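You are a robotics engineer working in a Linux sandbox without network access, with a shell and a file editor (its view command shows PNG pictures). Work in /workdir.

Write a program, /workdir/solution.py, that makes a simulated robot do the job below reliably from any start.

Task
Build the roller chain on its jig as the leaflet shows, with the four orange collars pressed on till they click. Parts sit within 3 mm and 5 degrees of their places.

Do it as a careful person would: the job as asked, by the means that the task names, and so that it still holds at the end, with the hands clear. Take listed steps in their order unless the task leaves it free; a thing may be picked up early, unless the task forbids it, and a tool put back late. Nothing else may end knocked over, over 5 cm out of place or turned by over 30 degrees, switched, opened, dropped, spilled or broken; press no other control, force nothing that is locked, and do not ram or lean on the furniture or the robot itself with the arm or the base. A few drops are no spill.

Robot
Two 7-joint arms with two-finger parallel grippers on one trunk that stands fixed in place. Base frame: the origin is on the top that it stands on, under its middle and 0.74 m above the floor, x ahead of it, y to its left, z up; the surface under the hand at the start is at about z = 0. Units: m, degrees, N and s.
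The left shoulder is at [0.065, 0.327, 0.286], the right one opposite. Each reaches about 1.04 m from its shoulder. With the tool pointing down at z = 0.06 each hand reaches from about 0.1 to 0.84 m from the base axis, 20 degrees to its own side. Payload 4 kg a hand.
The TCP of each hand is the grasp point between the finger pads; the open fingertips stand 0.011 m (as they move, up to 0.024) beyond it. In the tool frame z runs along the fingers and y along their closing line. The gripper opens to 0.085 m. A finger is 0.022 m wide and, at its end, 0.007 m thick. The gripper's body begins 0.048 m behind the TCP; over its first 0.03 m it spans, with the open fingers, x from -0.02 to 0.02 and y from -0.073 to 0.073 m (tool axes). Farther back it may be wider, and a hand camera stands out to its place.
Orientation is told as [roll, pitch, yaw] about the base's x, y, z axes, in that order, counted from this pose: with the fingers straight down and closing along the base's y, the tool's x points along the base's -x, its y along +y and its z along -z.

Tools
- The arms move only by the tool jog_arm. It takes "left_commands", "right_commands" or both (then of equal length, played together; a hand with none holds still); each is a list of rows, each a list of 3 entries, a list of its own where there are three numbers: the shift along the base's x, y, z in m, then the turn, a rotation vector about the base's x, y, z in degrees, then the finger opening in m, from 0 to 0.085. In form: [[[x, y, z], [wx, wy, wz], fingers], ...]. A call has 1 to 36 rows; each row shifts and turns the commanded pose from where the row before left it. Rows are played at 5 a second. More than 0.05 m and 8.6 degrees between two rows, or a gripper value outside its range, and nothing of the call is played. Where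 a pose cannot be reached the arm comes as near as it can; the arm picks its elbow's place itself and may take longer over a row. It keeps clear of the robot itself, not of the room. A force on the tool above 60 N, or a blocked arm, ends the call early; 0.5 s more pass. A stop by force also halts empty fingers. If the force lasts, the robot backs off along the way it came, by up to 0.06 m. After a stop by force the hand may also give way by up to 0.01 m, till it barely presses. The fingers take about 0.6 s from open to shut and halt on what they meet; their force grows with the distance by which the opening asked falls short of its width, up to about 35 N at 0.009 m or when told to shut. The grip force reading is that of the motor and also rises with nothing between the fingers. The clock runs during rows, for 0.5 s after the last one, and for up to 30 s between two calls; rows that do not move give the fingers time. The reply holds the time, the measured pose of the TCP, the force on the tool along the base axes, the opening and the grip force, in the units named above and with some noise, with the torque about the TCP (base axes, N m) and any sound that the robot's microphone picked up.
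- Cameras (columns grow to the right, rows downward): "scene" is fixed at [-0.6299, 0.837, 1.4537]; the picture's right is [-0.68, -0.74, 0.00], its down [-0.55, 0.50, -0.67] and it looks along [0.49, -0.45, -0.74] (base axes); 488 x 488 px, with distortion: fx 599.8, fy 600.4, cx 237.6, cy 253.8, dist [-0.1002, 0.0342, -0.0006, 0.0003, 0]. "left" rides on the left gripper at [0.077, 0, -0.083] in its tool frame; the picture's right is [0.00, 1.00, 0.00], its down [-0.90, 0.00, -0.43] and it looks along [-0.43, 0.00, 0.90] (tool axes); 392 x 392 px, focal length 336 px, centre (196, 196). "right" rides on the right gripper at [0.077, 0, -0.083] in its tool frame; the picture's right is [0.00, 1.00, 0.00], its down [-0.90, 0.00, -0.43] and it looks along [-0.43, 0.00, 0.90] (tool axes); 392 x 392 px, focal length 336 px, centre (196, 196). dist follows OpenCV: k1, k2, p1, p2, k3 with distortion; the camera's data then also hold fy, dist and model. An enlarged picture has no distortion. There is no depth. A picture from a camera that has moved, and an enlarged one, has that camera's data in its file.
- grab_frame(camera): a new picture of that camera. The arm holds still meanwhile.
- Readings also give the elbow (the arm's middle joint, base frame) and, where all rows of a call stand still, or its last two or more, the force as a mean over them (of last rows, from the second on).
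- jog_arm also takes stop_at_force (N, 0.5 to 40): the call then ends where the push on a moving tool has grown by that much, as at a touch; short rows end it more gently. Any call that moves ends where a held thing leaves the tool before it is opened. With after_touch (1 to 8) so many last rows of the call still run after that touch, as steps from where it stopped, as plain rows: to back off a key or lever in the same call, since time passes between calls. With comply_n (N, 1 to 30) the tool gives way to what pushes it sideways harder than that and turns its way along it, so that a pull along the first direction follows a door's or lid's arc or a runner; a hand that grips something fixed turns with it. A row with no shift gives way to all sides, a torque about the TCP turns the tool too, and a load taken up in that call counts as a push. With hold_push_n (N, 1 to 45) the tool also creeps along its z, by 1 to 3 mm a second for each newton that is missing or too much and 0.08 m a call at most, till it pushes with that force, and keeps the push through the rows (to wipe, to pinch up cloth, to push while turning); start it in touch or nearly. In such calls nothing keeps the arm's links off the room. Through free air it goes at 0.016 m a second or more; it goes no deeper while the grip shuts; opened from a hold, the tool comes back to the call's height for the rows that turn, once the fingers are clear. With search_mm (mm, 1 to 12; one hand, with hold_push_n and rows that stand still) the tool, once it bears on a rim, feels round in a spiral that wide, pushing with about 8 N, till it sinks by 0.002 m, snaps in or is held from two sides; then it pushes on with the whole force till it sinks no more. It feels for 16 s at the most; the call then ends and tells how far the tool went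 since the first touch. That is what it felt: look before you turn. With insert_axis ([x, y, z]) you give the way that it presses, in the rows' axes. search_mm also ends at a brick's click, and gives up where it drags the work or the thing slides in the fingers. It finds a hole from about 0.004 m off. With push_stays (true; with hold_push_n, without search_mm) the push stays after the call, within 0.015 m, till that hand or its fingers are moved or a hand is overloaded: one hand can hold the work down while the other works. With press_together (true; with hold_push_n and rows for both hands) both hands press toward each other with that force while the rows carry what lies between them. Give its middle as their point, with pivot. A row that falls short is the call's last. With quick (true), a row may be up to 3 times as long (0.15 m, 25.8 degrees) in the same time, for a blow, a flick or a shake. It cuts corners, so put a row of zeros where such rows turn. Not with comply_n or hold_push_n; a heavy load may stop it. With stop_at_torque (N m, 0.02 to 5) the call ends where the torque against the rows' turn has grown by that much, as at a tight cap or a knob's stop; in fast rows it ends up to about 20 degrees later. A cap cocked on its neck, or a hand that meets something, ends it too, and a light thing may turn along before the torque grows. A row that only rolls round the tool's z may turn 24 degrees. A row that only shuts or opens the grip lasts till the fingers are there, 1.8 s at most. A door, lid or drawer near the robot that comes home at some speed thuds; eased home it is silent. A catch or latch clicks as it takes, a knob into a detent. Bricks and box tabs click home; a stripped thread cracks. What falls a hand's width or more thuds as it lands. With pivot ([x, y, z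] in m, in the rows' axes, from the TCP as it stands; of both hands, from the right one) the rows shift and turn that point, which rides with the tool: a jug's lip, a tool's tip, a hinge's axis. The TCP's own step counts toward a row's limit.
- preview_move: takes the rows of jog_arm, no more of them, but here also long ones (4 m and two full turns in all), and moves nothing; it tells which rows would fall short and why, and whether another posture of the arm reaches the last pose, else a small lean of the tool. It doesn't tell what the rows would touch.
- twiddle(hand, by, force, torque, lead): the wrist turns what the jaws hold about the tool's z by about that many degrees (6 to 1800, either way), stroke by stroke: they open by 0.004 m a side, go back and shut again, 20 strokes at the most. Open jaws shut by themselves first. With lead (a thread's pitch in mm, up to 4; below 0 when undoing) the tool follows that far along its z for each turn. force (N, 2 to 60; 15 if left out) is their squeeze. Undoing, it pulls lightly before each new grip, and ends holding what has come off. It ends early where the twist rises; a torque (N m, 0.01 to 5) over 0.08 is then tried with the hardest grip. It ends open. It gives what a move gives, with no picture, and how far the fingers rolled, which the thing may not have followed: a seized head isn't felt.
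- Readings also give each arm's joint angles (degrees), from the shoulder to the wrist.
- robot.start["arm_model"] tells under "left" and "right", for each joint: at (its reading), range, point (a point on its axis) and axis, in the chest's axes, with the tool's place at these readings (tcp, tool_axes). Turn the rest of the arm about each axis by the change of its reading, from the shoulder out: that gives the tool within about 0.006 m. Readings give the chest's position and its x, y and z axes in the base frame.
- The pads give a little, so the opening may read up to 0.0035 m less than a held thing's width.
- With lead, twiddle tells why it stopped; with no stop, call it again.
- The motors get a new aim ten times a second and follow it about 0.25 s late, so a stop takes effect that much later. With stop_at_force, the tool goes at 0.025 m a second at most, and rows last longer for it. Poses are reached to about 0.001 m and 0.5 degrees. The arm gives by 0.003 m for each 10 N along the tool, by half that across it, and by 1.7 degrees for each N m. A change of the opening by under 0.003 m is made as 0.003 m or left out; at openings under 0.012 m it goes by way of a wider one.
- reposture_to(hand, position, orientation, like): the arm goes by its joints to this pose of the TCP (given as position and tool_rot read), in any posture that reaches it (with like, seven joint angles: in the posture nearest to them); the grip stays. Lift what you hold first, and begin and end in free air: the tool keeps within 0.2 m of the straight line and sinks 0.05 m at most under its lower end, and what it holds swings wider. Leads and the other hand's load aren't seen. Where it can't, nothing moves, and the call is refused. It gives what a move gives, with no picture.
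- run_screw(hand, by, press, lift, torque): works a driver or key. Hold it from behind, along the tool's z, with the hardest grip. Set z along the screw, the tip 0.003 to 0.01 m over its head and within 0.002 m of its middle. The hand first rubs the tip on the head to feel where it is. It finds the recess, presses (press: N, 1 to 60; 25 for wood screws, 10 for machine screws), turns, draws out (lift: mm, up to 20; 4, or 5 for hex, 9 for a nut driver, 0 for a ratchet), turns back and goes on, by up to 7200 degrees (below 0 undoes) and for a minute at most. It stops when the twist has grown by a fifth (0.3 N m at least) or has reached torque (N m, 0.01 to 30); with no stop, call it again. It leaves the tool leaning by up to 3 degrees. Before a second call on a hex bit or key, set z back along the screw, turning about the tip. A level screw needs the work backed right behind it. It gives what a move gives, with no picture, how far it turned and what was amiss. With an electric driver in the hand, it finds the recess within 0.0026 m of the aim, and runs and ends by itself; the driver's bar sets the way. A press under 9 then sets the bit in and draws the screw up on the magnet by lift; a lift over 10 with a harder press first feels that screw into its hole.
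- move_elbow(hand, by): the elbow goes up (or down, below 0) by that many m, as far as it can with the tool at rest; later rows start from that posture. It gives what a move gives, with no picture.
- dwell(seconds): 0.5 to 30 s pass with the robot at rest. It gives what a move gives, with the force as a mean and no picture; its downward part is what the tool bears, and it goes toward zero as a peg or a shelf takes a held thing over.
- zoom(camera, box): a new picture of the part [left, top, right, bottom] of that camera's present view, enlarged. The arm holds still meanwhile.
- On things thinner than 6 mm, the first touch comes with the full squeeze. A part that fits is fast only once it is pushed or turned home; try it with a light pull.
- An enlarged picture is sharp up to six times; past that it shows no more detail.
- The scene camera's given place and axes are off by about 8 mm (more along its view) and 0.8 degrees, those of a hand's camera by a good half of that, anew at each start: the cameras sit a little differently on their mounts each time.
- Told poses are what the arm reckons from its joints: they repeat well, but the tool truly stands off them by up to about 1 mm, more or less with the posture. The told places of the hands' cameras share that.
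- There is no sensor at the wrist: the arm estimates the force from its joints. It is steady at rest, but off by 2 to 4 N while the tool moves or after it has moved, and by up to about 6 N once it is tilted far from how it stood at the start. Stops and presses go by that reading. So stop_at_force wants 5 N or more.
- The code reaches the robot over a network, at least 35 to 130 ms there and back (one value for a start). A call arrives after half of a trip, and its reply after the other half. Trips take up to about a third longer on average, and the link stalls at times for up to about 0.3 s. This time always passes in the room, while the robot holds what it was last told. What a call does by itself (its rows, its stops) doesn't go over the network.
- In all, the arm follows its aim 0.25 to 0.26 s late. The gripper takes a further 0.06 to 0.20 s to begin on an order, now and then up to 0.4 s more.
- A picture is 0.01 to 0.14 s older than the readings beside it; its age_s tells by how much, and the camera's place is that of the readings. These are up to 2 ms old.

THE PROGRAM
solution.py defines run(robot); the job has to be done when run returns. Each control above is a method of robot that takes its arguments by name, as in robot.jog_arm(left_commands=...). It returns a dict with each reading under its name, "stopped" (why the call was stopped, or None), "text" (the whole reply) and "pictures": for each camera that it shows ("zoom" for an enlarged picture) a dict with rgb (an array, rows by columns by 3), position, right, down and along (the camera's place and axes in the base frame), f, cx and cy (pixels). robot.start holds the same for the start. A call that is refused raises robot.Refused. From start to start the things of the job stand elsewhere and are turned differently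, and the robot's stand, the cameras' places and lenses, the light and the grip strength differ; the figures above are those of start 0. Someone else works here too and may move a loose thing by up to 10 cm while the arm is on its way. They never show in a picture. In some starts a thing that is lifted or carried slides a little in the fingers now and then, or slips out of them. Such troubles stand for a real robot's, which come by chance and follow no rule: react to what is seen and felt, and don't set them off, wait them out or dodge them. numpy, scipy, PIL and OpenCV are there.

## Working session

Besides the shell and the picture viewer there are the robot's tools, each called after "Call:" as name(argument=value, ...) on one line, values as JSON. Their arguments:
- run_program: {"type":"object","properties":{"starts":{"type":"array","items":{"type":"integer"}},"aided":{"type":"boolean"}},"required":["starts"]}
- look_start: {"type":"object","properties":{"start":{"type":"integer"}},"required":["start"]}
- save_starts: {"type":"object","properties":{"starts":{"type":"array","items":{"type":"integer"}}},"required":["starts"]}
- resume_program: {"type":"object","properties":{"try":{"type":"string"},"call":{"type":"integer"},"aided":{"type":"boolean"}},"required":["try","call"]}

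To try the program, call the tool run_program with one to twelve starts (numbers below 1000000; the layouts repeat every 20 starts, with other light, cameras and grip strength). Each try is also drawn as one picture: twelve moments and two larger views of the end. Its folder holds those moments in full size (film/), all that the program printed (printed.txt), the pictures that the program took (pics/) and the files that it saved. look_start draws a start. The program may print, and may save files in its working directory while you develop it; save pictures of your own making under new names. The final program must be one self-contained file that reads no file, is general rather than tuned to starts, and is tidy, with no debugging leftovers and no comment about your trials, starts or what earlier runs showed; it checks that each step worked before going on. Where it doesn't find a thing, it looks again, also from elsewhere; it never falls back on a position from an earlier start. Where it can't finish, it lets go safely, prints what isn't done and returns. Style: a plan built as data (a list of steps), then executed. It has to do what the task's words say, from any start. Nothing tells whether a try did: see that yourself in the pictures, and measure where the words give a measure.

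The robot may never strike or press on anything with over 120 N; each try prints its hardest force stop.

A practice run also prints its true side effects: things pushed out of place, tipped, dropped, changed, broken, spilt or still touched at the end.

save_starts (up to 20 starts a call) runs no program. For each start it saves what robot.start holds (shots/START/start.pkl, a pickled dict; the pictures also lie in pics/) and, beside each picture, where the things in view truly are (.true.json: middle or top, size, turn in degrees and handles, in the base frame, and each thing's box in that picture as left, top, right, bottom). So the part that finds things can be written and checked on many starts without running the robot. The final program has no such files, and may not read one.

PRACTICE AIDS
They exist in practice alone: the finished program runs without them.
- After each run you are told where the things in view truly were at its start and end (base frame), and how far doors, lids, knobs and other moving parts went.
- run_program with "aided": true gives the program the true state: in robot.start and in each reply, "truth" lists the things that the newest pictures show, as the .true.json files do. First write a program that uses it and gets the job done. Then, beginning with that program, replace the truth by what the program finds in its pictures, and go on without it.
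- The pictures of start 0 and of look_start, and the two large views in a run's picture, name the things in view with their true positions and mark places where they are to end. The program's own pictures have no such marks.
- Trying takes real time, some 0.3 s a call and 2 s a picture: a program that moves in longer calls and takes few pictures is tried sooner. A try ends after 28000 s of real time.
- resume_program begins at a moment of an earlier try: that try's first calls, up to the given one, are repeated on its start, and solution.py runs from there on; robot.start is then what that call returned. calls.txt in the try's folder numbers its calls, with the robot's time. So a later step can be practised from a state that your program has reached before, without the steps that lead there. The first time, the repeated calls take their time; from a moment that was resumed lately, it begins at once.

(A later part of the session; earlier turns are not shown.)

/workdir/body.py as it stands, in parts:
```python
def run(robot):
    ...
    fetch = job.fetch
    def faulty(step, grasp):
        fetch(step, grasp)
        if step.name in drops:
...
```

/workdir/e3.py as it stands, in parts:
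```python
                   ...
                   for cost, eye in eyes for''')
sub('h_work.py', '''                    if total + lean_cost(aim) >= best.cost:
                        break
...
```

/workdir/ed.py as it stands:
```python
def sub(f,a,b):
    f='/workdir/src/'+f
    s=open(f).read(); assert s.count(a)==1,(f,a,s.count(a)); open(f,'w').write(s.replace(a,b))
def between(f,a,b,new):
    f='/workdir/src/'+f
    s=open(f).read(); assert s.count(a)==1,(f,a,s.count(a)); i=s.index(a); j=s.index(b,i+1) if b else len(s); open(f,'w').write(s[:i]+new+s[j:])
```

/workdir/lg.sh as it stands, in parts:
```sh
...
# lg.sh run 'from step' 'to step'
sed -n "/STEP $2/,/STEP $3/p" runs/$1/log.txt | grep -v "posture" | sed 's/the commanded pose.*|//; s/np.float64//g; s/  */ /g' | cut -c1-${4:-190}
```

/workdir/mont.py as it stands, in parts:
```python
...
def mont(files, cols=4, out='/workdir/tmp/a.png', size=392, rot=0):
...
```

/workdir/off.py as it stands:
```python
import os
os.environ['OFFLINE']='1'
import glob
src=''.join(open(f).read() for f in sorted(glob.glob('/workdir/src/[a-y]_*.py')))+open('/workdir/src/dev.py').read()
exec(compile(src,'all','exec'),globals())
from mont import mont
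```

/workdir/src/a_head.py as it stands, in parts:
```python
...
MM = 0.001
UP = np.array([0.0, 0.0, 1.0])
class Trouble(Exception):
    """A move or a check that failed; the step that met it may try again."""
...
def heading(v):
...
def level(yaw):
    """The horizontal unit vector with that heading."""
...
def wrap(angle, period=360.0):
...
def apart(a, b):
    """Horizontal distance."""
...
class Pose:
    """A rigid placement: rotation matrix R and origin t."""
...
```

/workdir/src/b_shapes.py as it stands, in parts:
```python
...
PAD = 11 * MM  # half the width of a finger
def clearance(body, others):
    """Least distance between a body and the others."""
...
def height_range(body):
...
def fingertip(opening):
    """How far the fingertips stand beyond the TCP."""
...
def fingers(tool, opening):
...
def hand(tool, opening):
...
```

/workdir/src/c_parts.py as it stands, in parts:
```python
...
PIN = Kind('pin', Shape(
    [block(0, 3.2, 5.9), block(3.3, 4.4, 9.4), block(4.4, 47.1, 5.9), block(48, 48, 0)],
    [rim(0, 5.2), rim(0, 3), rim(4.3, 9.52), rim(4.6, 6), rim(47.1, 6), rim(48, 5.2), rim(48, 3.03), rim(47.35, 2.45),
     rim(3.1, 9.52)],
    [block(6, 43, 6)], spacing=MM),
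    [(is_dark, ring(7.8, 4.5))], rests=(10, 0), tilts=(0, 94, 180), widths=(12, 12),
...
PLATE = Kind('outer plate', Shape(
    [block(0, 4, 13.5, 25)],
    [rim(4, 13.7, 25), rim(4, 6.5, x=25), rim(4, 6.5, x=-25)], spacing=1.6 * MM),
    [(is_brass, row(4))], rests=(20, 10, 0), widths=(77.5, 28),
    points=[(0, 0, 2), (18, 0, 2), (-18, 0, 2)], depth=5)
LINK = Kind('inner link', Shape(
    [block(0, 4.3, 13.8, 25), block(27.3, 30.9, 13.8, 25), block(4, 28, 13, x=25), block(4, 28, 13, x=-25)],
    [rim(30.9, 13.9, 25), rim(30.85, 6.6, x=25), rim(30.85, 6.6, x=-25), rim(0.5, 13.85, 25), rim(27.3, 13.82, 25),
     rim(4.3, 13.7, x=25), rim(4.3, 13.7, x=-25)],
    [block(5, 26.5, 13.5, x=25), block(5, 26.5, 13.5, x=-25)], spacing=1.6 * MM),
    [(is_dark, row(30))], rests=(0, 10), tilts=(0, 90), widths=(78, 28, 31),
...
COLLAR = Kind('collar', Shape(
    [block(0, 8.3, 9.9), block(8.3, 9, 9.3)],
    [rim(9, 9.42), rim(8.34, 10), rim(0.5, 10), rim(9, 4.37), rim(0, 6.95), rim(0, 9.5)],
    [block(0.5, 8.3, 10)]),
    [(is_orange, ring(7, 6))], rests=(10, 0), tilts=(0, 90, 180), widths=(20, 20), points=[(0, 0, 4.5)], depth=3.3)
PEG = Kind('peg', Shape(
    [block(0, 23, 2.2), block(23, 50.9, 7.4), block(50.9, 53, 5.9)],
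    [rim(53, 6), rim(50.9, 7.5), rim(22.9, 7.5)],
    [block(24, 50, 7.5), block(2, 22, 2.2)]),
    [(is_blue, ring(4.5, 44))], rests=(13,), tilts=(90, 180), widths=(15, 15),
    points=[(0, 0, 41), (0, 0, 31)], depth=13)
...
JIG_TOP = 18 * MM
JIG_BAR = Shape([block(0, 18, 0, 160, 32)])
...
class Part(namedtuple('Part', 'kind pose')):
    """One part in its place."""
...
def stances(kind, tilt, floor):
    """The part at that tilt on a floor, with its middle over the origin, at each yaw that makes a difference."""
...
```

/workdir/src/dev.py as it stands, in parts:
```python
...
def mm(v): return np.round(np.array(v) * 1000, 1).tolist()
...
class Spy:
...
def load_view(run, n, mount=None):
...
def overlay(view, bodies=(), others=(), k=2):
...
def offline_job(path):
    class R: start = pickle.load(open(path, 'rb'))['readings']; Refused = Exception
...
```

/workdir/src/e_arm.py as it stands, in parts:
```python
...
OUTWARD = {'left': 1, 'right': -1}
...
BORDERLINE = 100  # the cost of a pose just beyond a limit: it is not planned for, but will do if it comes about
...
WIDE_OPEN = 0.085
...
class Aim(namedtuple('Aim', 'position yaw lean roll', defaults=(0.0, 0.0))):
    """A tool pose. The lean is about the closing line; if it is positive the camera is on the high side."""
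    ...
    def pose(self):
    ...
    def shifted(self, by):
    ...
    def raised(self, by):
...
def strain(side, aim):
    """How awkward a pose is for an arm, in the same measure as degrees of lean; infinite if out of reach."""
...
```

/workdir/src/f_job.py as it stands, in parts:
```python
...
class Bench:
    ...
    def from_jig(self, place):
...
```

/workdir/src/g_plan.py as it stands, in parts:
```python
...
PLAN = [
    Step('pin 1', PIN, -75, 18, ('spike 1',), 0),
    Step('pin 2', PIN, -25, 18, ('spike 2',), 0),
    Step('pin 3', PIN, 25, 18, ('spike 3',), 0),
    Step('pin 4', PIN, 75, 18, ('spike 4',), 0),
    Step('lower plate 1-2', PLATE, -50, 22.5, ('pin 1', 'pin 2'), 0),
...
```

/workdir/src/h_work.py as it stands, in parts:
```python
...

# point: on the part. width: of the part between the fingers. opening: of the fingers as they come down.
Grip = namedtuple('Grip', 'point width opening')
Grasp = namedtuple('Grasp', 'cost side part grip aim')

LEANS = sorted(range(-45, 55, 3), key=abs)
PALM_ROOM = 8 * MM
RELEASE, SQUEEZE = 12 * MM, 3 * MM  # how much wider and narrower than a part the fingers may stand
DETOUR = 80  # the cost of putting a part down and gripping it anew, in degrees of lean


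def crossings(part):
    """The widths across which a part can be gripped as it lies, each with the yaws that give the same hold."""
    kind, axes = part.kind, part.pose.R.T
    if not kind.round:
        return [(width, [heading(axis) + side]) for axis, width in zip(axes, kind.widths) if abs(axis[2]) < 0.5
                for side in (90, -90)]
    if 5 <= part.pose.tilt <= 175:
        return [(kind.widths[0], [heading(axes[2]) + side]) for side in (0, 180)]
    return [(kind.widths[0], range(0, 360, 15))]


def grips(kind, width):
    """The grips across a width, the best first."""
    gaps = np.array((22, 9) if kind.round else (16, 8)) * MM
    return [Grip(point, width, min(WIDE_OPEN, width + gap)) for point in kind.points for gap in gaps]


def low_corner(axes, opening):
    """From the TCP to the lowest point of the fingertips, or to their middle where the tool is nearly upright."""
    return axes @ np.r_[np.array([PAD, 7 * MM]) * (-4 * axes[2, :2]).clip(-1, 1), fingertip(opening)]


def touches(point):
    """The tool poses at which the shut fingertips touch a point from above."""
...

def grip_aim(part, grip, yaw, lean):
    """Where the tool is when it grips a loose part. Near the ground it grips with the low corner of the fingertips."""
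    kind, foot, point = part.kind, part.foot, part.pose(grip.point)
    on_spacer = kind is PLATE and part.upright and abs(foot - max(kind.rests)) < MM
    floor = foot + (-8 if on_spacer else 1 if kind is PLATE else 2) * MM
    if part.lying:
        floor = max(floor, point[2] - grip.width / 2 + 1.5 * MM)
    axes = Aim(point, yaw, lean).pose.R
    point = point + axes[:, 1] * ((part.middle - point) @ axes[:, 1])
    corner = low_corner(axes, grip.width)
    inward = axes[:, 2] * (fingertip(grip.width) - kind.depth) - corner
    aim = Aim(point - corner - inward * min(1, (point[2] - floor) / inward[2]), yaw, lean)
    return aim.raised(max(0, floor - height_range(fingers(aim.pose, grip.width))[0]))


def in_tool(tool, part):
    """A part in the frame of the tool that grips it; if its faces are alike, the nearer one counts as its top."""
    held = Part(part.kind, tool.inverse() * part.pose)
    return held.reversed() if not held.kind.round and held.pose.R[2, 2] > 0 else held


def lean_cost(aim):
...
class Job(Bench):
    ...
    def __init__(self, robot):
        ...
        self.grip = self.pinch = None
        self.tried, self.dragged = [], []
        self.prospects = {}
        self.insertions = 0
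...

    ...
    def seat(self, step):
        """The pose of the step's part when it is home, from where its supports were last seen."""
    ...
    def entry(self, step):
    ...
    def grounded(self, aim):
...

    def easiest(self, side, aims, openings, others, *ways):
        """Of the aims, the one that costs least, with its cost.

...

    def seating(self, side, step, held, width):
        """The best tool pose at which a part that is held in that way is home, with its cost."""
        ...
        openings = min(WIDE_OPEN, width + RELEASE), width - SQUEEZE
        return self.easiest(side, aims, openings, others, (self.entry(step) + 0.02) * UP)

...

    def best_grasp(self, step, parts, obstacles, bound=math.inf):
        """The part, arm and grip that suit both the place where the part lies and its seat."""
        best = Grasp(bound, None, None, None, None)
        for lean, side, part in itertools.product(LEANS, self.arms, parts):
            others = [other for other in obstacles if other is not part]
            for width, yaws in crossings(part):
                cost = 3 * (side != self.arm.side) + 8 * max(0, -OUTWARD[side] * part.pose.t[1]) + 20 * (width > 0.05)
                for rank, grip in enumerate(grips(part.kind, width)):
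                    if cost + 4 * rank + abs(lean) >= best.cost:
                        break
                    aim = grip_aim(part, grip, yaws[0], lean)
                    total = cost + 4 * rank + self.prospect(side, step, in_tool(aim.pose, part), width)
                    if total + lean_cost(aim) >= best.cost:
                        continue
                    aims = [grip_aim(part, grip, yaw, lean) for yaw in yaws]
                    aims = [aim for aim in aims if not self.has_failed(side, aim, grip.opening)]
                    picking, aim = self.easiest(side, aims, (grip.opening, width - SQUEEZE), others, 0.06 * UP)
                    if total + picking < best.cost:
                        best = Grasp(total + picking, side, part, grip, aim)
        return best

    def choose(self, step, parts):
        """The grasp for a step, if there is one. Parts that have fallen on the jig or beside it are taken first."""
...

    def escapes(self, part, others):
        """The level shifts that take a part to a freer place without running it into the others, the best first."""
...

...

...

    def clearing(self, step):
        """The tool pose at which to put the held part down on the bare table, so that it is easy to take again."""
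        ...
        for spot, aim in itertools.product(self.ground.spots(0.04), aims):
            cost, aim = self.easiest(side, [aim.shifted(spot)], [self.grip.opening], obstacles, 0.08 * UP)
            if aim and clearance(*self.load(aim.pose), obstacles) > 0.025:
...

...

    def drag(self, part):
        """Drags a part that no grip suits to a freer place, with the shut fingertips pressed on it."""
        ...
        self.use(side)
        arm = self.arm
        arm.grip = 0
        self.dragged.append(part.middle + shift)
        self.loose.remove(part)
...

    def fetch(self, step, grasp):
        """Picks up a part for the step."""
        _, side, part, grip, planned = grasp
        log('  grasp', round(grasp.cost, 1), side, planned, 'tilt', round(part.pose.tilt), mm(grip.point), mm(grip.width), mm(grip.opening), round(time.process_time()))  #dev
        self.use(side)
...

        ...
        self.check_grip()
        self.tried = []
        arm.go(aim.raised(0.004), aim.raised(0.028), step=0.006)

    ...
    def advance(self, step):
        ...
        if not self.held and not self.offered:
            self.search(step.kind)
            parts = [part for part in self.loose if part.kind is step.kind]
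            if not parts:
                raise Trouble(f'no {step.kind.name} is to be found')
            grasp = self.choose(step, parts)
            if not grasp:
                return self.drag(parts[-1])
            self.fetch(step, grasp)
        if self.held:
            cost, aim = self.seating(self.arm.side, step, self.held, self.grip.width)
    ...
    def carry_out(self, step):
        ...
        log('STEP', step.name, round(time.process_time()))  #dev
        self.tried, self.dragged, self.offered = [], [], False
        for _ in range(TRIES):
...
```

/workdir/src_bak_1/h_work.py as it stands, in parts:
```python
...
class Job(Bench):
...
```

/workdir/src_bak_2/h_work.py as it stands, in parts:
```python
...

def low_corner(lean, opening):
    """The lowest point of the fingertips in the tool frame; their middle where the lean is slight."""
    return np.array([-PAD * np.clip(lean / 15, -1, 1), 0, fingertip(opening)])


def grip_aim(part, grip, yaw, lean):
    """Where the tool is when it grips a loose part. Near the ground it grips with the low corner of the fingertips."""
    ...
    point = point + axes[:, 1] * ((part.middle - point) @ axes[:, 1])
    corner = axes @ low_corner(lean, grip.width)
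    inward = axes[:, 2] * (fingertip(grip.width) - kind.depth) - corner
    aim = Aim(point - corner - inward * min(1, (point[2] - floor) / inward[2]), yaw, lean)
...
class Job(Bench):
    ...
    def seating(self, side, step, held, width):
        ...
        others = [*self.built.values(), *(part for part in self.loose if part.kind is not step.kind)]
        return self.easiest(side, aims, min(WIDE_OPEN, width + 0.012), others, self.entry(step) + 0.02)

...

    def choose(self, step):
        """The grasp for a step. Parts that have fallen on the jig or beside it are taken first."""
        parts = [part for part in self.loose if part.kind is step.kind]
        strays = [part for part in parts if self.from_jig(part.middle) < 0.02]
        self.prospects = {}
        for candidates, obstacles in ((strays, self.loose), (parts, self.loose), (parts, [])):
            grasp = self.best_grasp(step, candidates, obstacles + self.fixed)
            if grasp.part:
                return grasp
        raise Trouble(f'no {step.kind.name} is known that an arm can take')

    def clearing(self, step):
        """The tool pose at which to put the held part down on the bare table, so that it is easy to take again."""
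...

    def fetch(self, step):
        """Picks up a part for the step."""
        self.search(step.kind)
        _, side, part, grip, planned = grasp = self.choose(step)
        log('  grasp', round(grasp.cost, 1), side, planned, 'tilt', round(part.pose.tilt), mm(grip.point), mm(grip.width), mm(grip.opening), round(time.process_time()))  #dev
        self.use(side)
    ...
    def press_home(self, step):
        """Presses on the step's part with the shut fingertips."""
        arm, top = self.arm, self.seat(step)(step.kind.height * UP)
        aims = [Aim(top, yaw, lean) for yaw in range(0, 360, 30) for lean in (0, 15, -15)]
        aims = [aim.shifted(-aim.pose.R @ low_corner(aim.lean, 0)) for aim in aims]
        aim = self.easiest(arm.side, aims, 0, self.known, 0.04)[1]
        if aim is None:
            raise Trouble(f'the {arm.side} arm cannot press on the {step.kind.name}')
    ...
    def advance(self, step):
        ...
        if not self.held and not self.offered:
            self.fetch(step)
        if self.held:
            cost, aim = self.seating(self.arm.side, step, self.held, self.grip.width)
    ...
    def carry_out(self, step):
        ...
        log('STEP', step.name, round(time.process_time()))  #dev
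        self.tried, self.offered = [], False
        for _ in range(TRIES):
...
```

```bash
cd /workdir && cat runs/021_start33/log.txt | grep -A40 'c409 ' | grep -v 'posture' >/dev/null; sed -n '/^\[c409 /,$p' runs/021_start33/log.txt | grep 'EXP\|DRAG\|dragged\|triang\|RETRY\|Error\|line\|put' | sed 's/np.float64//g; s/  */ /g; s/the commanded pose.*|//' | cut -c1-150; python3 - <<'EOF'
from off import *
ims=[overlay(load_view('runs/021_start33',n),k=1) for n in (0,5,6,191)]
mont(ims,4,'tmp/a.png',392)
EOF
```

```text
[c414 v200 2804.5] put [-0.2, -0.4, -0.3] err[-0.2, -0.4, 0.5] tilt 2
[c422 v202 2817.9] triangulate 0.98 [379.9, -39.9, 1.6] 0 foot -0.5 err[-0.1, 0.1, -0.4] tilt 0
[c425 v203 2826.0] EXP 0 <[380.0, -40.0, 14.3] y-179.9 l0.0 r0.0> <[379.4, -40.0, 13.6] y-179.9 l0.0 r-0.2> [1.3, -1.6, 2.8]
[c426 v203 2827.9] EXP gripped 78.1 [0.8, -0.7, 6.6]
[c428 v204 2829.6] EXP lifted 78.1 [1.7, -1.5, -0.8]
[c436 v206 2842.8] triangulate 0.97 [379.6, -40.6, 1.0] 1 foot -1.2 err[-0.4, -0.6, -1.0] tilt 0
[c439 v207 2849.3] EXP -1 <[379.9, -40.5, 13.4] y-179.9 l0.0 r0.0> <[379.5, -40.8, 12.5] y-179.7 l0.0 r0.2> [0.6, -1.4, 1.2]
[c440 v207 2850.8] EXP gripped 78.1 [3.7, 0.6, 4.0]
[c442 v208 2852.6] EXP lifted 78.1 [-0.1, -0.2, -2.2]
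[c448 v210 2861.8] triangulate 0.98 [379.4, -41.0, 1.4] 0 foot -0.7 err[-0.6, -0.0, -0.6] tilt 0
[c451 v211 2868.2] EXP -2 <[379.3, -41.0, 12.3] y179.9 l0.0 r0.0> <[378.7, -41.4, 12.0] y179.8 l0.0 r-0.1> [2.7, -1.2, 1.9]
[c452 v211 2869.8] EXP gripped 78.1 [1.5, -1.9, 4.0]
[c454 v212 2871.5] EXP lifted 78.1 [1.2, -0.6, -1.4]
[c460 v214 2880.7] triangulate 0.94 [379.7, -41.3, 1.8] 0 foot -0.3 err[-0.3, -0.3, -0.2] tilt 0
[c463 v215 2887.0] EXP -1 <[379.9, -41.1, 13.4] y179.7 l0.0 r0.0> <[379.6, -40.8, 13.4] y179.8 l0.0 r0.1> [0.8, -1.2, 2.8]
[c464 v215 2888.6] EXP gripped 78.1 [1.2, -0.2, 3.9]
[c466 v216 2890.3] EXP lifted 78.1 [1.5, -1.1, -1.1]
[c472 v218 2899.4] triangulate 0.96 [379.4, -41.8, 1.7] 0 foot -0.4 err[-0.6, 0.2, -0.3] tilt 0
[c475 v219 2905.8] EXP 0 <[379.5, -41.6, 14.2] y179.7 l0.0 r0.0> <[379.6, -41.5, 14.1] y179.7 l0.1 r0.1> [2.2, 0.2, 0.4]
[c476 v219 2907.2] EXP gripped 78.1 [3.4, 0.2, -0.6]
[c478 v220 2908.9] EXP lifted 78.1 [1.8, -0.4, -0.6]
[c484 v222 2918.2] triangulate 0.97 [379.1, -41.5, 1.1] 1 foot -1.2 err[0.1, -0.5, -0.9] tilt 0
[c484 v222 2918.2] DRAG right <[379.1, -41.5, 28.3] y150.0 l0.0 r0.0> [34.6, 20.0, 0.0] err[0.1, -0.5, 0.3] tilt 0 1891
[c489 v222 2938.2] dragged [-1.0, 0.7, -2.6] [34.3, 20.3, -2.9] [-1.6, -0.5, 1.4]
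[c505 v226 2995.5] put [-0.1, -0.3, 0.5] err[-0.1, -0.3, -0.1] tilt 2
[c511 v228 3007.5] triangulate 0.79 [390.2, 549.6, 4.3] 1 foot -0.3 err[0.2, -0.4, -0.7] tilt 0
[c511 v228 3007.5] DRAG left <[390.2, 549.6, 33.0] y150.0 l0.0 r0.0> [40.0, 0.0, 0.0] err[0.2, -0.4, -0.4] tilt 0 1927
[c515 v228 3022.5] dragged [0.2, 0.1, -2.2] [40.5, 0.2, -2.2] [0.8, -0.4, 2.2]
[c521 v230 3035.0] triangulate 0.7 [404.6, 550.5, 8.8] 90 foot -0.8 err[-0.4, -0.5, -1.2] tilt 90
[c532 v233 3062.6] put [-0.2, -0.3, 3.0] err[-0.2, 0.7, 0.1] tilt 0
[c538 v235 3074.8] triangulate 0.82 [379.8, -40.8, 18.7] 0 foot 3.0 err[-0.2, 0.2, -0.3] tilt 0
[c538 v235 3074.8] DRAG left <[379.8, -40.8, 58.0] y60.0 l0.0 r0.0> [34.6, 20.0, 0.0] err[-0.2, 0.2, -0.3] tilt 0 1945
[c542 v235 3088.8] dragged [0.0, -0.3, -1.6] [34.7, 20.1, -1.5] [-1.1, -1.6, 1.6]
[c548 v237 3101.7] triangulate 0.83 [387.7, -33.9, 19.3] 0 foot 3.6 err[-0.3, 0.1, 0.3] tilt 0
 File "solution.py", line 2091, in run
 File "solution.py", line 2063, in lay
 File "solution.py", line 1647, in choose
 File "solution.py", line 1632, in best_grasp
 File "solution.py", line 1612, in prospect
 File "solution.py", line 1600, in seating
 File "solution.py", line 1561, in seat
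KeyError: 'collar 1'
```

View /workdir/tmp/a.png

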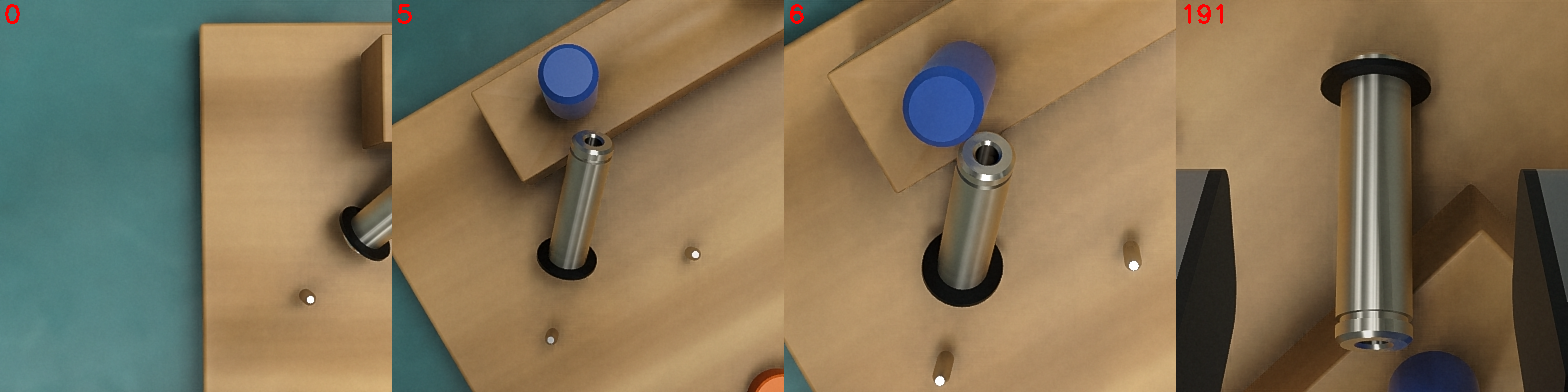

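```bash
cd /workdir && python3 - <<'EOF'
from ed import *
between('h_work.py', "    def escapes(", "    def clearing(", "")
between('h_work.py', "    def drag(", "    def fetch(", "")
sub('h_work.py', """            self.search(step.kind)
            parts = [part for part in self.loose if part.kind is step.kind]
            if not parts:
                raise Trouble(f'no {step.kind.name} is to be found')
            grasp = self.choose(step, parts)
            if not grasp:
                return self.drag(parts[-1])
            self.fetch(step, grasp)
""", """            self.fetch(step)
""")
sub('h_work.py', """    def fetch(self, step, grasp):
        \"\"\"Picks up a part for the step.\"\"\"
        _, side, part, grip, planned = grasp
""", """    def fetch(self, step):
        \"\"\"Picks up a part for the step.\"\"\"
        self.search(step.kind)
        _, side, part, grip, planned = grasp = self.choose(step)
""")
between('h_work.py', "    def choose(", "    def clearing(", '''    def choose(self, step):
        """The grasp for a step. Parts that have fallen on the jig or beside it are taken first."""
        parts = [part for part in self.loose if part.kind is step.kind]
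        strays = [part for part in parts if self.from_jig(part.middle) < 0.02]
        self.prospects = {}
        for candidates, obstacles in ((strays, self.loose), (parts, self.loose), (parts, [])):
            grasp = self.best_grasp(step, candidates, obstacles + self.fixed)
            if grasp.part:
                return grasp
        raise Trouble(f'no {step.kind.name} is known that an arm can take')

''')
sub('h_work.py', "        self.tried, self.dragged = [], []\n", "        self.tried = []\n")
sub('h_work.py', "self.tried, self.dragged, self.offered = [], [], False", "self.tried, self.offered = [], False")
between('h_work.py', "    def easiest(", "    def seating(", '''    def easiest(self, side, aims, openings, others, rise):
        """Of the aims, the one that costs least to come down to from so much higher, with its cost.

        The fingers need room at each of the openings, and on their way down at the first.
        """
        costs = [lean_cost(aim) + strain(side, aim) + strain(side, aim.raised(rise)) / 2
                 + 0.01 * abs(wrap(aim.yaw - self.arms[side].aim.yaw)) for aim in aims]
        best = math.inf, None
        for cost, aim in sorted(zip(costs, aims), key=lambda item: item[0]):
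            if cost >= best[0]:
                break
            if not self.grounded(aim):
                near = [other for other in others if apart(other.pose.t, aim.position) < 0.2]
                hands = [hand(aim.raised(z).pose, openings[0]) for z in (0, rise / 2)]
                room = min(*(clearance(body, self.stand) - 0.006 for body in hands),
                           *(clearance(body, near) for body in hands + [fingers(aim.pose, o) for o in openings[1:]]))
                if room > -0.5 * MM:
                    cost += max(0, 6 - room / MM) + BORDERLINE * (room < 0.3 * MM)
                    best = min(best, (cost, aim), key=lambda item: item[0])
        return best

''')
sub('h_work.py', "others, (self.entry(step) + 0.02) * UP)", "others, self.entry(step) + 0.02)")
sub('h_work.py', "width - SQUEEZE), others, 0.06 * UP)", "width - SQUEEZE), others, 0.06)")
sub('h_work.py', "[self.grip.opening], obstacles, 0.08 * UP)", "[self.grip.opening], obstacles, 0.08)")
between('h_work.py', "def low_corner(", "def grip_aim(", '''def low_corner(lean, opening):
    """The lowest point of the fingertips in the tool frame; their middle where the lean is slight."""
    return np.array([-PAD * np.clip(lean / 15, -1, 1), 0, fingertip(opening)])


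''')
sub('h_work.py', "    corner = low_corner(axes, grip.width)\n", "    corner = axes @ low_corner(lean, grip.width)\n")
sub('h_work.py', """        arm = self.arm
        _, aim = self.easiest(arm.side, touches(self.seat(step)(step.kind.height * UP)), [0], self.known, 0.04 * UP)
""", """        arm, top = self.arm, self.seat(step)(step.kind.height * UP)
        aims = [Aim(top, yaw, lean) for yaw in range(0, 360, 30) for lean in (0, 15, -15)]
        aims = [aim.shifted(-aim.pose.R @ low_corner(aim.lean, 0)) for aim in aims]
        _, aim = self.easiest(arm.side, aims, [0], self.known, 0.04)
""")
# richer grips
between('h_work.py', "# point: on the part.", "Grasp = ", '''# point: on the part. width: of the part between the fingers. opening: of the fingers as they come down.
# aside: how far the middle of the fingers is from the point, in the way that the camera stands out.
Grip = namedtuple('Grip', 'cost point width opening aside')
''')
between('h_work.py', "def crossings(", "def low_corner(", '''def crossings(part):
    """The widths across which a part can be gripped as it lies, each with the yaws that give the same hold."""
    kind, axes = part.kind, part.pose.R.T
    if not kind.round:
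        return [(width, [heading(axis) + side]) for axis, width in zip(axes, kind.widths) if abs(axis[2]) < 0.5
                for side in (90, -90)]
    if not 5 <= part.pose.tilt <= 175:
        return [(kind.widths[0], range(0, 360, 15))]
    across = [(kind.widths[0], [heading(axes[2]) + side]) for side in (0, 180)]
    return across + [(kind.height, [heading(axes[2]) + side]) for side in (90, -90) if abs(axes[2, 2]) < 0.25]


def grips(kind, width):
    """The grips across a width, the best first."""
    lengthwise = width > 0.04
    openings = {min(WIDE_OPEN, width + gap * MM) for gap in ((22, 9) if kind.round else (16, 8))}
    options = [Grip(20 * lengthwise + 8 * i + 4 * k + 30 * bool(aside), point, width, opening, aside * MM)
               for i, point in enumerate(kind.points[:1] if lengthwise else kind.points)
               for k, opening in enumerate(sorted(openings, reverse=True)) for aside in (0, 6, -6)]
    return sorted(options, key=lambda grip: grip.cost)


''')
between('h_work.py', "def grip_aim(", "def in_tool(", '''def grip_aim(part, grip, yaw, lean):
    """Where the tool is when it grips a loose part. Near the ground it grips with the low corner of the fingertips."""
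    kind, foot, point = part.kind, part.foot, part.pose(grip.point)
    floor = foot + 2 * MM
    if kind is PLATE:
        on_spacer = part.upright and abs(foot - max(kind.rests)) < MM
        floor = foot + (-8 if on_spacer else -0.3 if grip.width > 0.04 else 1) * MM
    elif part.lying:
        floor = max(floor, point[2] - grip.width / 2 + 1.5 * MM)
    axes = Aim(point, yaw, lean).pose.R
    point = point + axes[:, 1] * ((part.middle - point) @ axes[:, 1]) - grip.aside * level(yaw)
    corner = axes @ low_corner(lean, grip.width)
    inward = axes[:, 2] * (fingertip(grip.width) - kind.depth) - corner
    aim = Aim(point - corner - inward * min(1, (point[2] - floor) / inward[2]), yaw, lean)
    return aim.raised(max(0, floor - height_range(fingers(aim.pose, grip.width))[0]))


''')
between('h_work.py', "    def best_grasp(", "    def choose(", '''    def best_grasp(self, step, parts, obstacles, bound=math.inf):
        """The part, arm and grip that suit both the place where the part lies and its seat."""
        best = Grasp(bound, None, None, None, None)
        for lean, side, part in itertools.product(LEANS, self.arms, parts):
            others = [other for other in obstacles if other is not part]
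            cost = 3 * (side != self.arm.side) + 8 * max(0, -OUTWARD[side] * part.pose.t[1])
            for width, yaws in crossings(part):
                for grip in grips(part.kind, width):
                    if cost + grip.cost + abs(lean) >= best.cost:
                        break
                    aim = grip_aim(part, grip, yaws[0], lean)
                    total = cost + grip.cost + self.prospect(side, step, in_tool(aim.pose, part), width)
                    if total + lean_cost(aim) >= best.cost:
                        continue
                    aims = [grip_aim(part, grip, yaw, lean) for yaw in yaws]
                    aims = [aim for aim in aims if not self.has_failed(side, aim, grip.opening)]
                    picking, aim = self.easiest(side, aims, (grip.opening, width - SQUEEZE), others, 0.06)
                    if total + picking < best.cost:
                        best = Grasp(total + picking, side, part, grip, aim)
        return best

''')
EOF
sed -i 's/def faulty(step, grasp):/def faulty(step):/; s/        fetch(step, grasp)$/        fetch(step)/' body.py
cat > t22.py <<'EOF'
from off import *
for run,st in (('21',655),('33',192),('39',415),('18',349),('28',319)):
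    job,i=offline_job(f'runs/020_start{run}/state_{st}.pkl')
    step=PLAN[i]
    if run=='39':
        job.loose=[p for p in job.loose if p.kind is not COLLAR]+[Part(COLLAR,Pose((0.2445,0.3491,0.018)))]
    t0=time.time()
    try: g=job.choose(step); print(run,step.name,g.cost,g.side,g.aim,g.grip,time.time()-t0)
    except Trouble as e: print(run,e,time.time()-t0)
EOF
python3 t22.py
```

```text
21 peg 4 264.4102281489518 left <[185.3, 305.9, 25.0] y-161.5 l-27.0 r0.0> Grip(cost=np.int64(50), point=array([0.   , 0.   , 0.041]), width=np.float64(0.053), opening=np.float64(0.075), aside=0.006) 34.00340175628662
33 no pin is known that an arm can take 28.67228937149048
39 collar 4 56.89372226812518 right <[238.5, 349.1, 43.9] y-180.0 l0.0 r0.0> Grip(cost=np.int64(30), point=array([0.    , 0.    , 0.0045]), width=np.float64(0.02), opening=np.float64(0.041999999999999996), aside=-0.006) 34.372777223587036
18 upper plate 3-4 68.34446856078027 left <[140.9, 27.3, 36.4] y110.0 l-39.0 r0.0> Grip(cost=np.int64(0), point=array([0.   , 0.   , 0.002]), width=np.float64(0.028), opening=np.float64(0.044), aside=0.0) 38.141788959503174
28 upper plate 1-2 18.90732266137837 right <[190.1, -42.1, 40.1] y123.5 l0.0 r0.0> Grip(cost=np.int64(0), point=array([0.   , 0.   , 0.002]), width=np.float64(0.028), opening=np.float64(0.044), aside=0.0) 2.355482578277588
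```

```bash
cd /workdir && cat > t23.py <<'EOF'
from off import *
import re
rng=np.random.default_rng(int(sys.argv[1]))
runs=sorted(glob.glob('runs/020_*'))
for n in range(int(sys.argv[2])):
    run=runs[rng.integers(len(runs))]
    fs=sorted(glob.glob(run+'/state_*.pkl'),key=lambda f:int(re.search(r'state_(\d+)',f)[1]))
    job,index=offline_job(fs[rng.integers(len(fs))]); step=PLAN[index]; kind=step.kind
    old=[p for p in job.loose if p.kind is kind and p.upright]
    if not old: continue
    first=old[rng.integers(len(old))]; job.loose.remove(first); old.remove(first)
    tilt={PIN:94,PEG:90,PLATE:0}.get(kind) if kind in (PIN,PEG,PLATE) else rng.choice(kind.tilts)
    for _ in range(200):
        share=0 if rng.random()<0.5 else rng.random()
        c=(first.middle*(1-share)+share*job.seat(step).t+rng.normal(size=3)*0.03)*(1,1,0)
        floor=JIG_TOP if job.from_jig(c)<0 else 0 if job.ground.room(c[None])[0]>0 or kind is LINK else 0.01
        ms=stances(kind,tilt,floor+0.0003); part=ms[rng.integers(len(ms))].shifted(c)
        obs=job.loose+job.fixed
        if clearance(part,obs)>0 and min(clearance(o,[part]) for o in obs)>0: break
    job.loose.append(part)
    t0=time.time(); job.prospects={}
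    g=job.best_grasp(step,[part],job.loose+job.fixed)
    near=min(obs,key=lambda o:clearance(part,[o]) if o.shape is not JIG_BAR or floor<JIG_TOP else 1)
    print(run[-2:],step.name,tilt,mm(part.middle),'gap',mm(clearance(part,[near])),getattr(near,'kind',None) and near.kind.name,'->',round(g.cost),g.side,g.aim,g.grip and (mm(g.grip.width),mm(g.grip.aside)),round(time.time()-t0),flush=True)
EOF
(timeout 560 python3 t23.py 1 200 > tmp/mc1.txt 2>&1 &) ; timeout 560 python3 t23.py 2 200 > tmp/mc2.txt 2>&1; cat tmp/mc?.txt | wc -l; cat tmp/mc?.txt | grep -c inf; cat tmp/mc?.txt | grep 'Error\|Trace'; cat tmp/mc?.txt | awk -F'-> ' '{split($2,a," "); if (a[1]+0>=130 || a[1]=="inf") print}' | cut -c1-170
```

```text
53
1
Traceback (most recent call last):
OverflowError: cannot convert float infinity to integer
30 peg 4 90 [268.6, 536.2, 17.4] gap 7.4 None -> 206 left <[272.7, 536.6, 36.8] y-174.0 l-3.0 r0.0> (15.0, 0.0) 48
30 pin 3 94 [266.4, 456.7, 18.0] gap 26.4 collar -> 153 left <[266.4, 460.1, 39.5] y-90.0 l-36.0 r0.0> (12.0, 0.0) 17
33 pin 2 94 [281.9, 347.8, 18.0] gap 7.4 None -> 196 left <[278.1, 347.8, 39.7] y-180.0 l-33.0 r0.0> (12.0, -6.0) 16
17 collar 2 180 [263.8, 401.0, 14.8] gap 16.5 collar -> 241 left <[265.3, 406.7, 38.3] y-105.0 l-33.0 r0.0> (20.0, 0.0) 2
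28 pin 1 94 [233.8, 693.6, 18.0] gap 9.4 collar -> 142 left <[238.9, 677.9, 38.4] y108.0 l-39.0 r0.0> (12.0, 0.0) 15
18 pin 3 94 [322.7, 771.6, 8.0] gap 78.6 None -> 186 left <[311.4, 765.0, 29.1] y30.0 l-30.0 r0.0> (12.0, 0.0) 15
26 peg 4 90 [297.6, 554.0, 7.4] gap 3.5 None -> 175 left <[309.4, 537.7, 28.2] y-54.0 l36.0 r0.0> (15.0, 0.0) 38
18 pin 1 94 [294.9, 650.7, 18.0] gap 16.7 collar -> 177 left <[293.9, 649.6, 39.2] y-132.0 l-39.0 r0.0> (12.0, -6.0) 11
39 pin 4 94 [196.1, 622.5, 18.0] gap 7.3 collar -> 182 left <[197.4, 621.7, 39.2] y-30.0 l-39.0 r0.0> (12.0, -6.0) 19
33 pin 1 94 [211.1, 12.5, 8.0] gap 14.1 None -> 154 right <[212.5, 16.8, 29.2] y-108.0 l-39.0 r0.0> (12.0, 0.0) 13
30 peg 4 90 [305.7, 446.7, 17.4] gap 4.5 None -> 243 left <[305.7, 444.5, 37.3] y-90.0 l-6.0 r0.0> (15.0, -6.0) 45
16 collar 2 180 [217.9, 676.8, 4.8] gap 49.3 collar -> 238 left <[223.6, 678.3, 28.3] y-165.0 l-33.0 r0.0> (20.0, 0.0) 1
26 pin 2 94 [232.4, 602.5, 18.0] gap 5.7 None -> 343 left <[220.8, 592.1, 37.3] y-138.0 l3.0 r0.0> (12.0, -6.0) 20
28 pin 1 94 [261.1, 637.9, 18.0] gap 1.5 None -> 136 left <[256.0, 653.6, 38.4] y-72.0 l-39.0 r0.0> (12.0, 0.0) 18
39 pin 4 94 [214.3, 709.4, 18.0] gap 32.7 None -> 196 left <[211.2, 699.9, 36.8] y-108.0 l0.0 r0.0> (12.0, 0.0) 14
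18 pin 3 94 [303.3, 606.0, 18.0] gap 18.6 collar -> 135 left <[287.2, 609.5, 38.4] y-12.0 l-39.0 r0.0> (12.0, 0.0) 14
21 peg 1 90 [289.6, 598.8, 7.4] gap 11.7 None -> 210 left <[289.6, 598.8, 22.5] y150.0 l0.0 r0.0> (53.0, 0.0) 34
18 pin 3 94 [284.5, 618.9, 18.0] gap 10.2 collar -> 143 left <[286.8, 615.0, 39.2] y120.0 l-39.0 r0.0> (12.0, 0.0) 15
16 pin 1 94 [292.6, 235.8, 26.0] gap 11.3 post -> 140 left <[290.7, 217.2, 45.5] y84.0 l-45.0 r0.0> (12.0, 0.0) 13
17 pin 2 94 [371.4, 340.8, 18.0] gap 10.7 None -> 217 left <[371.4, 340.8, 33.4] y-120.0 l0.0 r0.0> (48.0, 0.0) 17
18 pin 4 94 [250.2, 459.2, 26.0] gap 5.0 post -> 225 left <[248.5, 459.6, 42.8] y168.0 l-9.0 r0.0> (48.0, 0.0) 17
28 pin 4 94 [221.9, 583.3, 18.0] gap 7.4 None -> 166 left <[224.1, 583.8, 39.7] y-168.0 l-33.0 r0.0> (12.0, 0.0) 15
28 pin 4 94 [228.6, 513.1, 8.0] gap 22.6 None -> 139 left <[244.7, 509.7, 28.4] y168.0 l-39.0 r0.0> (12.0, 0.0) 15
21 pin 4 94 [215.3, 651.2, 18.0] gap 26.1 None -> 204 left <[215.3, 653.2, 37.6] y-90.0 l0.0 r0.0> (12.0, 0.0) 14
33 pin 2 94 [256.1, 284.5, 18.0] gap 47.8 None -> 212 left <[250.4, 294.3, 39.0] y120.0 l-18.0 r0.0> (12.0, 0.0) 15
39 collar 2 90 [197.8, 532.3, 19.9] gap 6.7 collar -> 132 left <[199.3, 539.5, 39.1] y-102.0 l-21.0 r0.0> (20.0, 0.0) 5
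```

```bash
cd /workdir && sed -i "s/round(g.cost),g.side/np.round(g.cost),round(heading(part.pose.R[:,2 if kind.round else 0])),g.side/; s/g=job.best_grasp(step,\[part\],job.loose+job.fixed)/job.prospect=lambda *a:0; g=job.best_grasp(step,[part],job.loose+job.fixed)/" t23.py && (timeout 500 python3 t23.py 3 400 > tmp/mc1.txt 2>&1 &) ; timeout 500 python3 t23.py 4 400 > tmp/mc2.txt 2>&1; cat tmp/mc?.txt | wc -l; cat tmp/mc?.txt | grep 'Error\|Trace'; cat tmp/mc?.txt | awk -F'-> ' '{split($2,a," "); if (a[1]+0>=100 || a[1]=="inf") print}' | cut -c1-150
```

```text
723
21 peg 1 90 [306.6, 669.2, 7.4] gap 3.2 None -> inf 48 None None None 3
39 upper plate 3-4 0 [238.4, 236.6, 20.3] gap 2.1 post -> 163.0 120 left <[224.8, 260.3, 44.8] y120.0 l-15.0 r0.0> (28.0, -6.0) 27
39 upper plate 1-2 0 [295.1, 359.1, 20.3] gap 0.2 outer plate -> 167.0 90 left <[299.0, 359.1, 33.0] y-180.0 l-9.0 r0.0> (77.5, 6.0) 41
23 lower plate 3-4 0 [171.2, -326.7, 12.3] gap 5.4 outer plate -> 180.0 102 right <[176.1, -325.7, 27.3] y-168.0 l-30.0 r0.0> (77.5, 6.0) 1
28 pin 1 94 [238.4, 631.6, 18.0] gap 4.1 pin -> inf 120 None None None 19
30 pin 2 94 [272.8, 422.8, 18.0] gap 7.1 collar -> 155.0 96 left <[271.3, 437.3, 38.2] y-84.0 l-9.0 r0.0> (12.0, 6.0) 13
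23 lower plate 1-2 0 [240.1, -228.4, 12.3] gap 5.1 outer plate -> inf 96 None None None 9
26 pin 2 94 [254.4, 642.9, 18.0] gap 1.3 None -> inf 42 None None None 12
23 pin 2 94 [297.1, 418.4, 18.0] gap 1.3 None -> inf -54 None None None 15
28 lower plate 3-4 0 [242.1, 336.4, 20.3] gap 1.6 outer plate -> 181.0 102 left <[235.2, 368.9, 43.6] y-78.0 l-45.0 r0.0> (28.0, 6.0) 7
33 pin 1 94 [263.7, 393.7, 18.0] gap 4.6 collar -> 117.0 174 left <[251.8, 395.0, 38.6] y174.0 l-12.0 r0.0> (12.0, 0.0) 6
26 collar 2 90 [254.1, 633.8, 19.9] gap 4.0 None -> 278.0 36 left <[243.0, 649.1, 40.5] y126.0 l51.0 r0.0> (9.0, -6.0) 7
```

```bash
cd /workdir && python3 - <<'EOF'
from ed import *
sub('h_work.py', "def easiest(self, side, aims, openings, others, rise):", "def easiest(self, side, aims, openings, others, rise, graze=GRAZE):")
sub('h_work.py', """                if room > -0.5 * MM:
                    cost += max(0, 6 - room / MM) + BORDERLINE * (room < 0.3 * MM)
""", """                if room > -graze:
                    cost += max(0, 6 - room / MM) + BORDERLINE * (1 - room / MM) * (room < 0.3 * MM)
""")
sub('h_work.py', "PALM_ROOM = 8 * MM\n", "PALM_ROOM = 8 * MM\nGRAZE = 0.5 * MM  # how far the hand's shape, which is drawn large, may reach into another\n")
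sub('h_work.py', "obstacles, bound=math.inf):", "obstacles, bound=math.inf, graze=GRAZE):")
sub('h_work.py', "width - SQUEEZE), others, 0.06)", "width - SQUEEZE), others, 0.06, graze)")
sub('h_work.py', """        for candidates, obstacles in ((strays, self.loose), (parts, self.loose), (parts, [])):
            grasp = self.best_grasp(step, candidates, obstacles + self.fixed)
""", """        for candidates, graze in ((strays, GRAZE), (parts, GRAZE), (parts, 10 * GRAZE)):
            grasp = self.best_grasp(step, candidates, self.loose + self.fixed, graze=graze)
""")
EOF
python3 t22.py 2>&1 | sed -n 2p; sed -e 's/g=job.best_grasp(step,\[part\],job.loose+job.fixed)/g=job.best_grasp(step,[part],job.loose+job.fixed,graze=0.005)/' t23.py > t24.py; (timeout 500 python3 t24.py 3 400 > tmp/mc1.txt 2>&1 &) ; timeout 500 python3 t24.py 4 400 > tmp/mc2.txt 2>&1; cat tmp/mc?.txt | wc -l; cat tmp/mc?.txt | awk -F'-> ' '{split($2,a," "); if (a[1]+0>=100 || a[1]=="inf") print}' | cut -c1-150
```

```text
33 pin 4 718.6862409223096 right <[326.4, 404.7, 40.1] y-88.7 l27.0 r0.0> Grip(cost=np.int64(42), point=array([0.   , 0.   , 0.022]), width=np.float64(0.012), opening=np.float64(0.021), aside=0.006) 46.679829120635986
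Still running in the background as job /tmp/bash_jobs.1000/65c42ea2485f (pid 6949).
```

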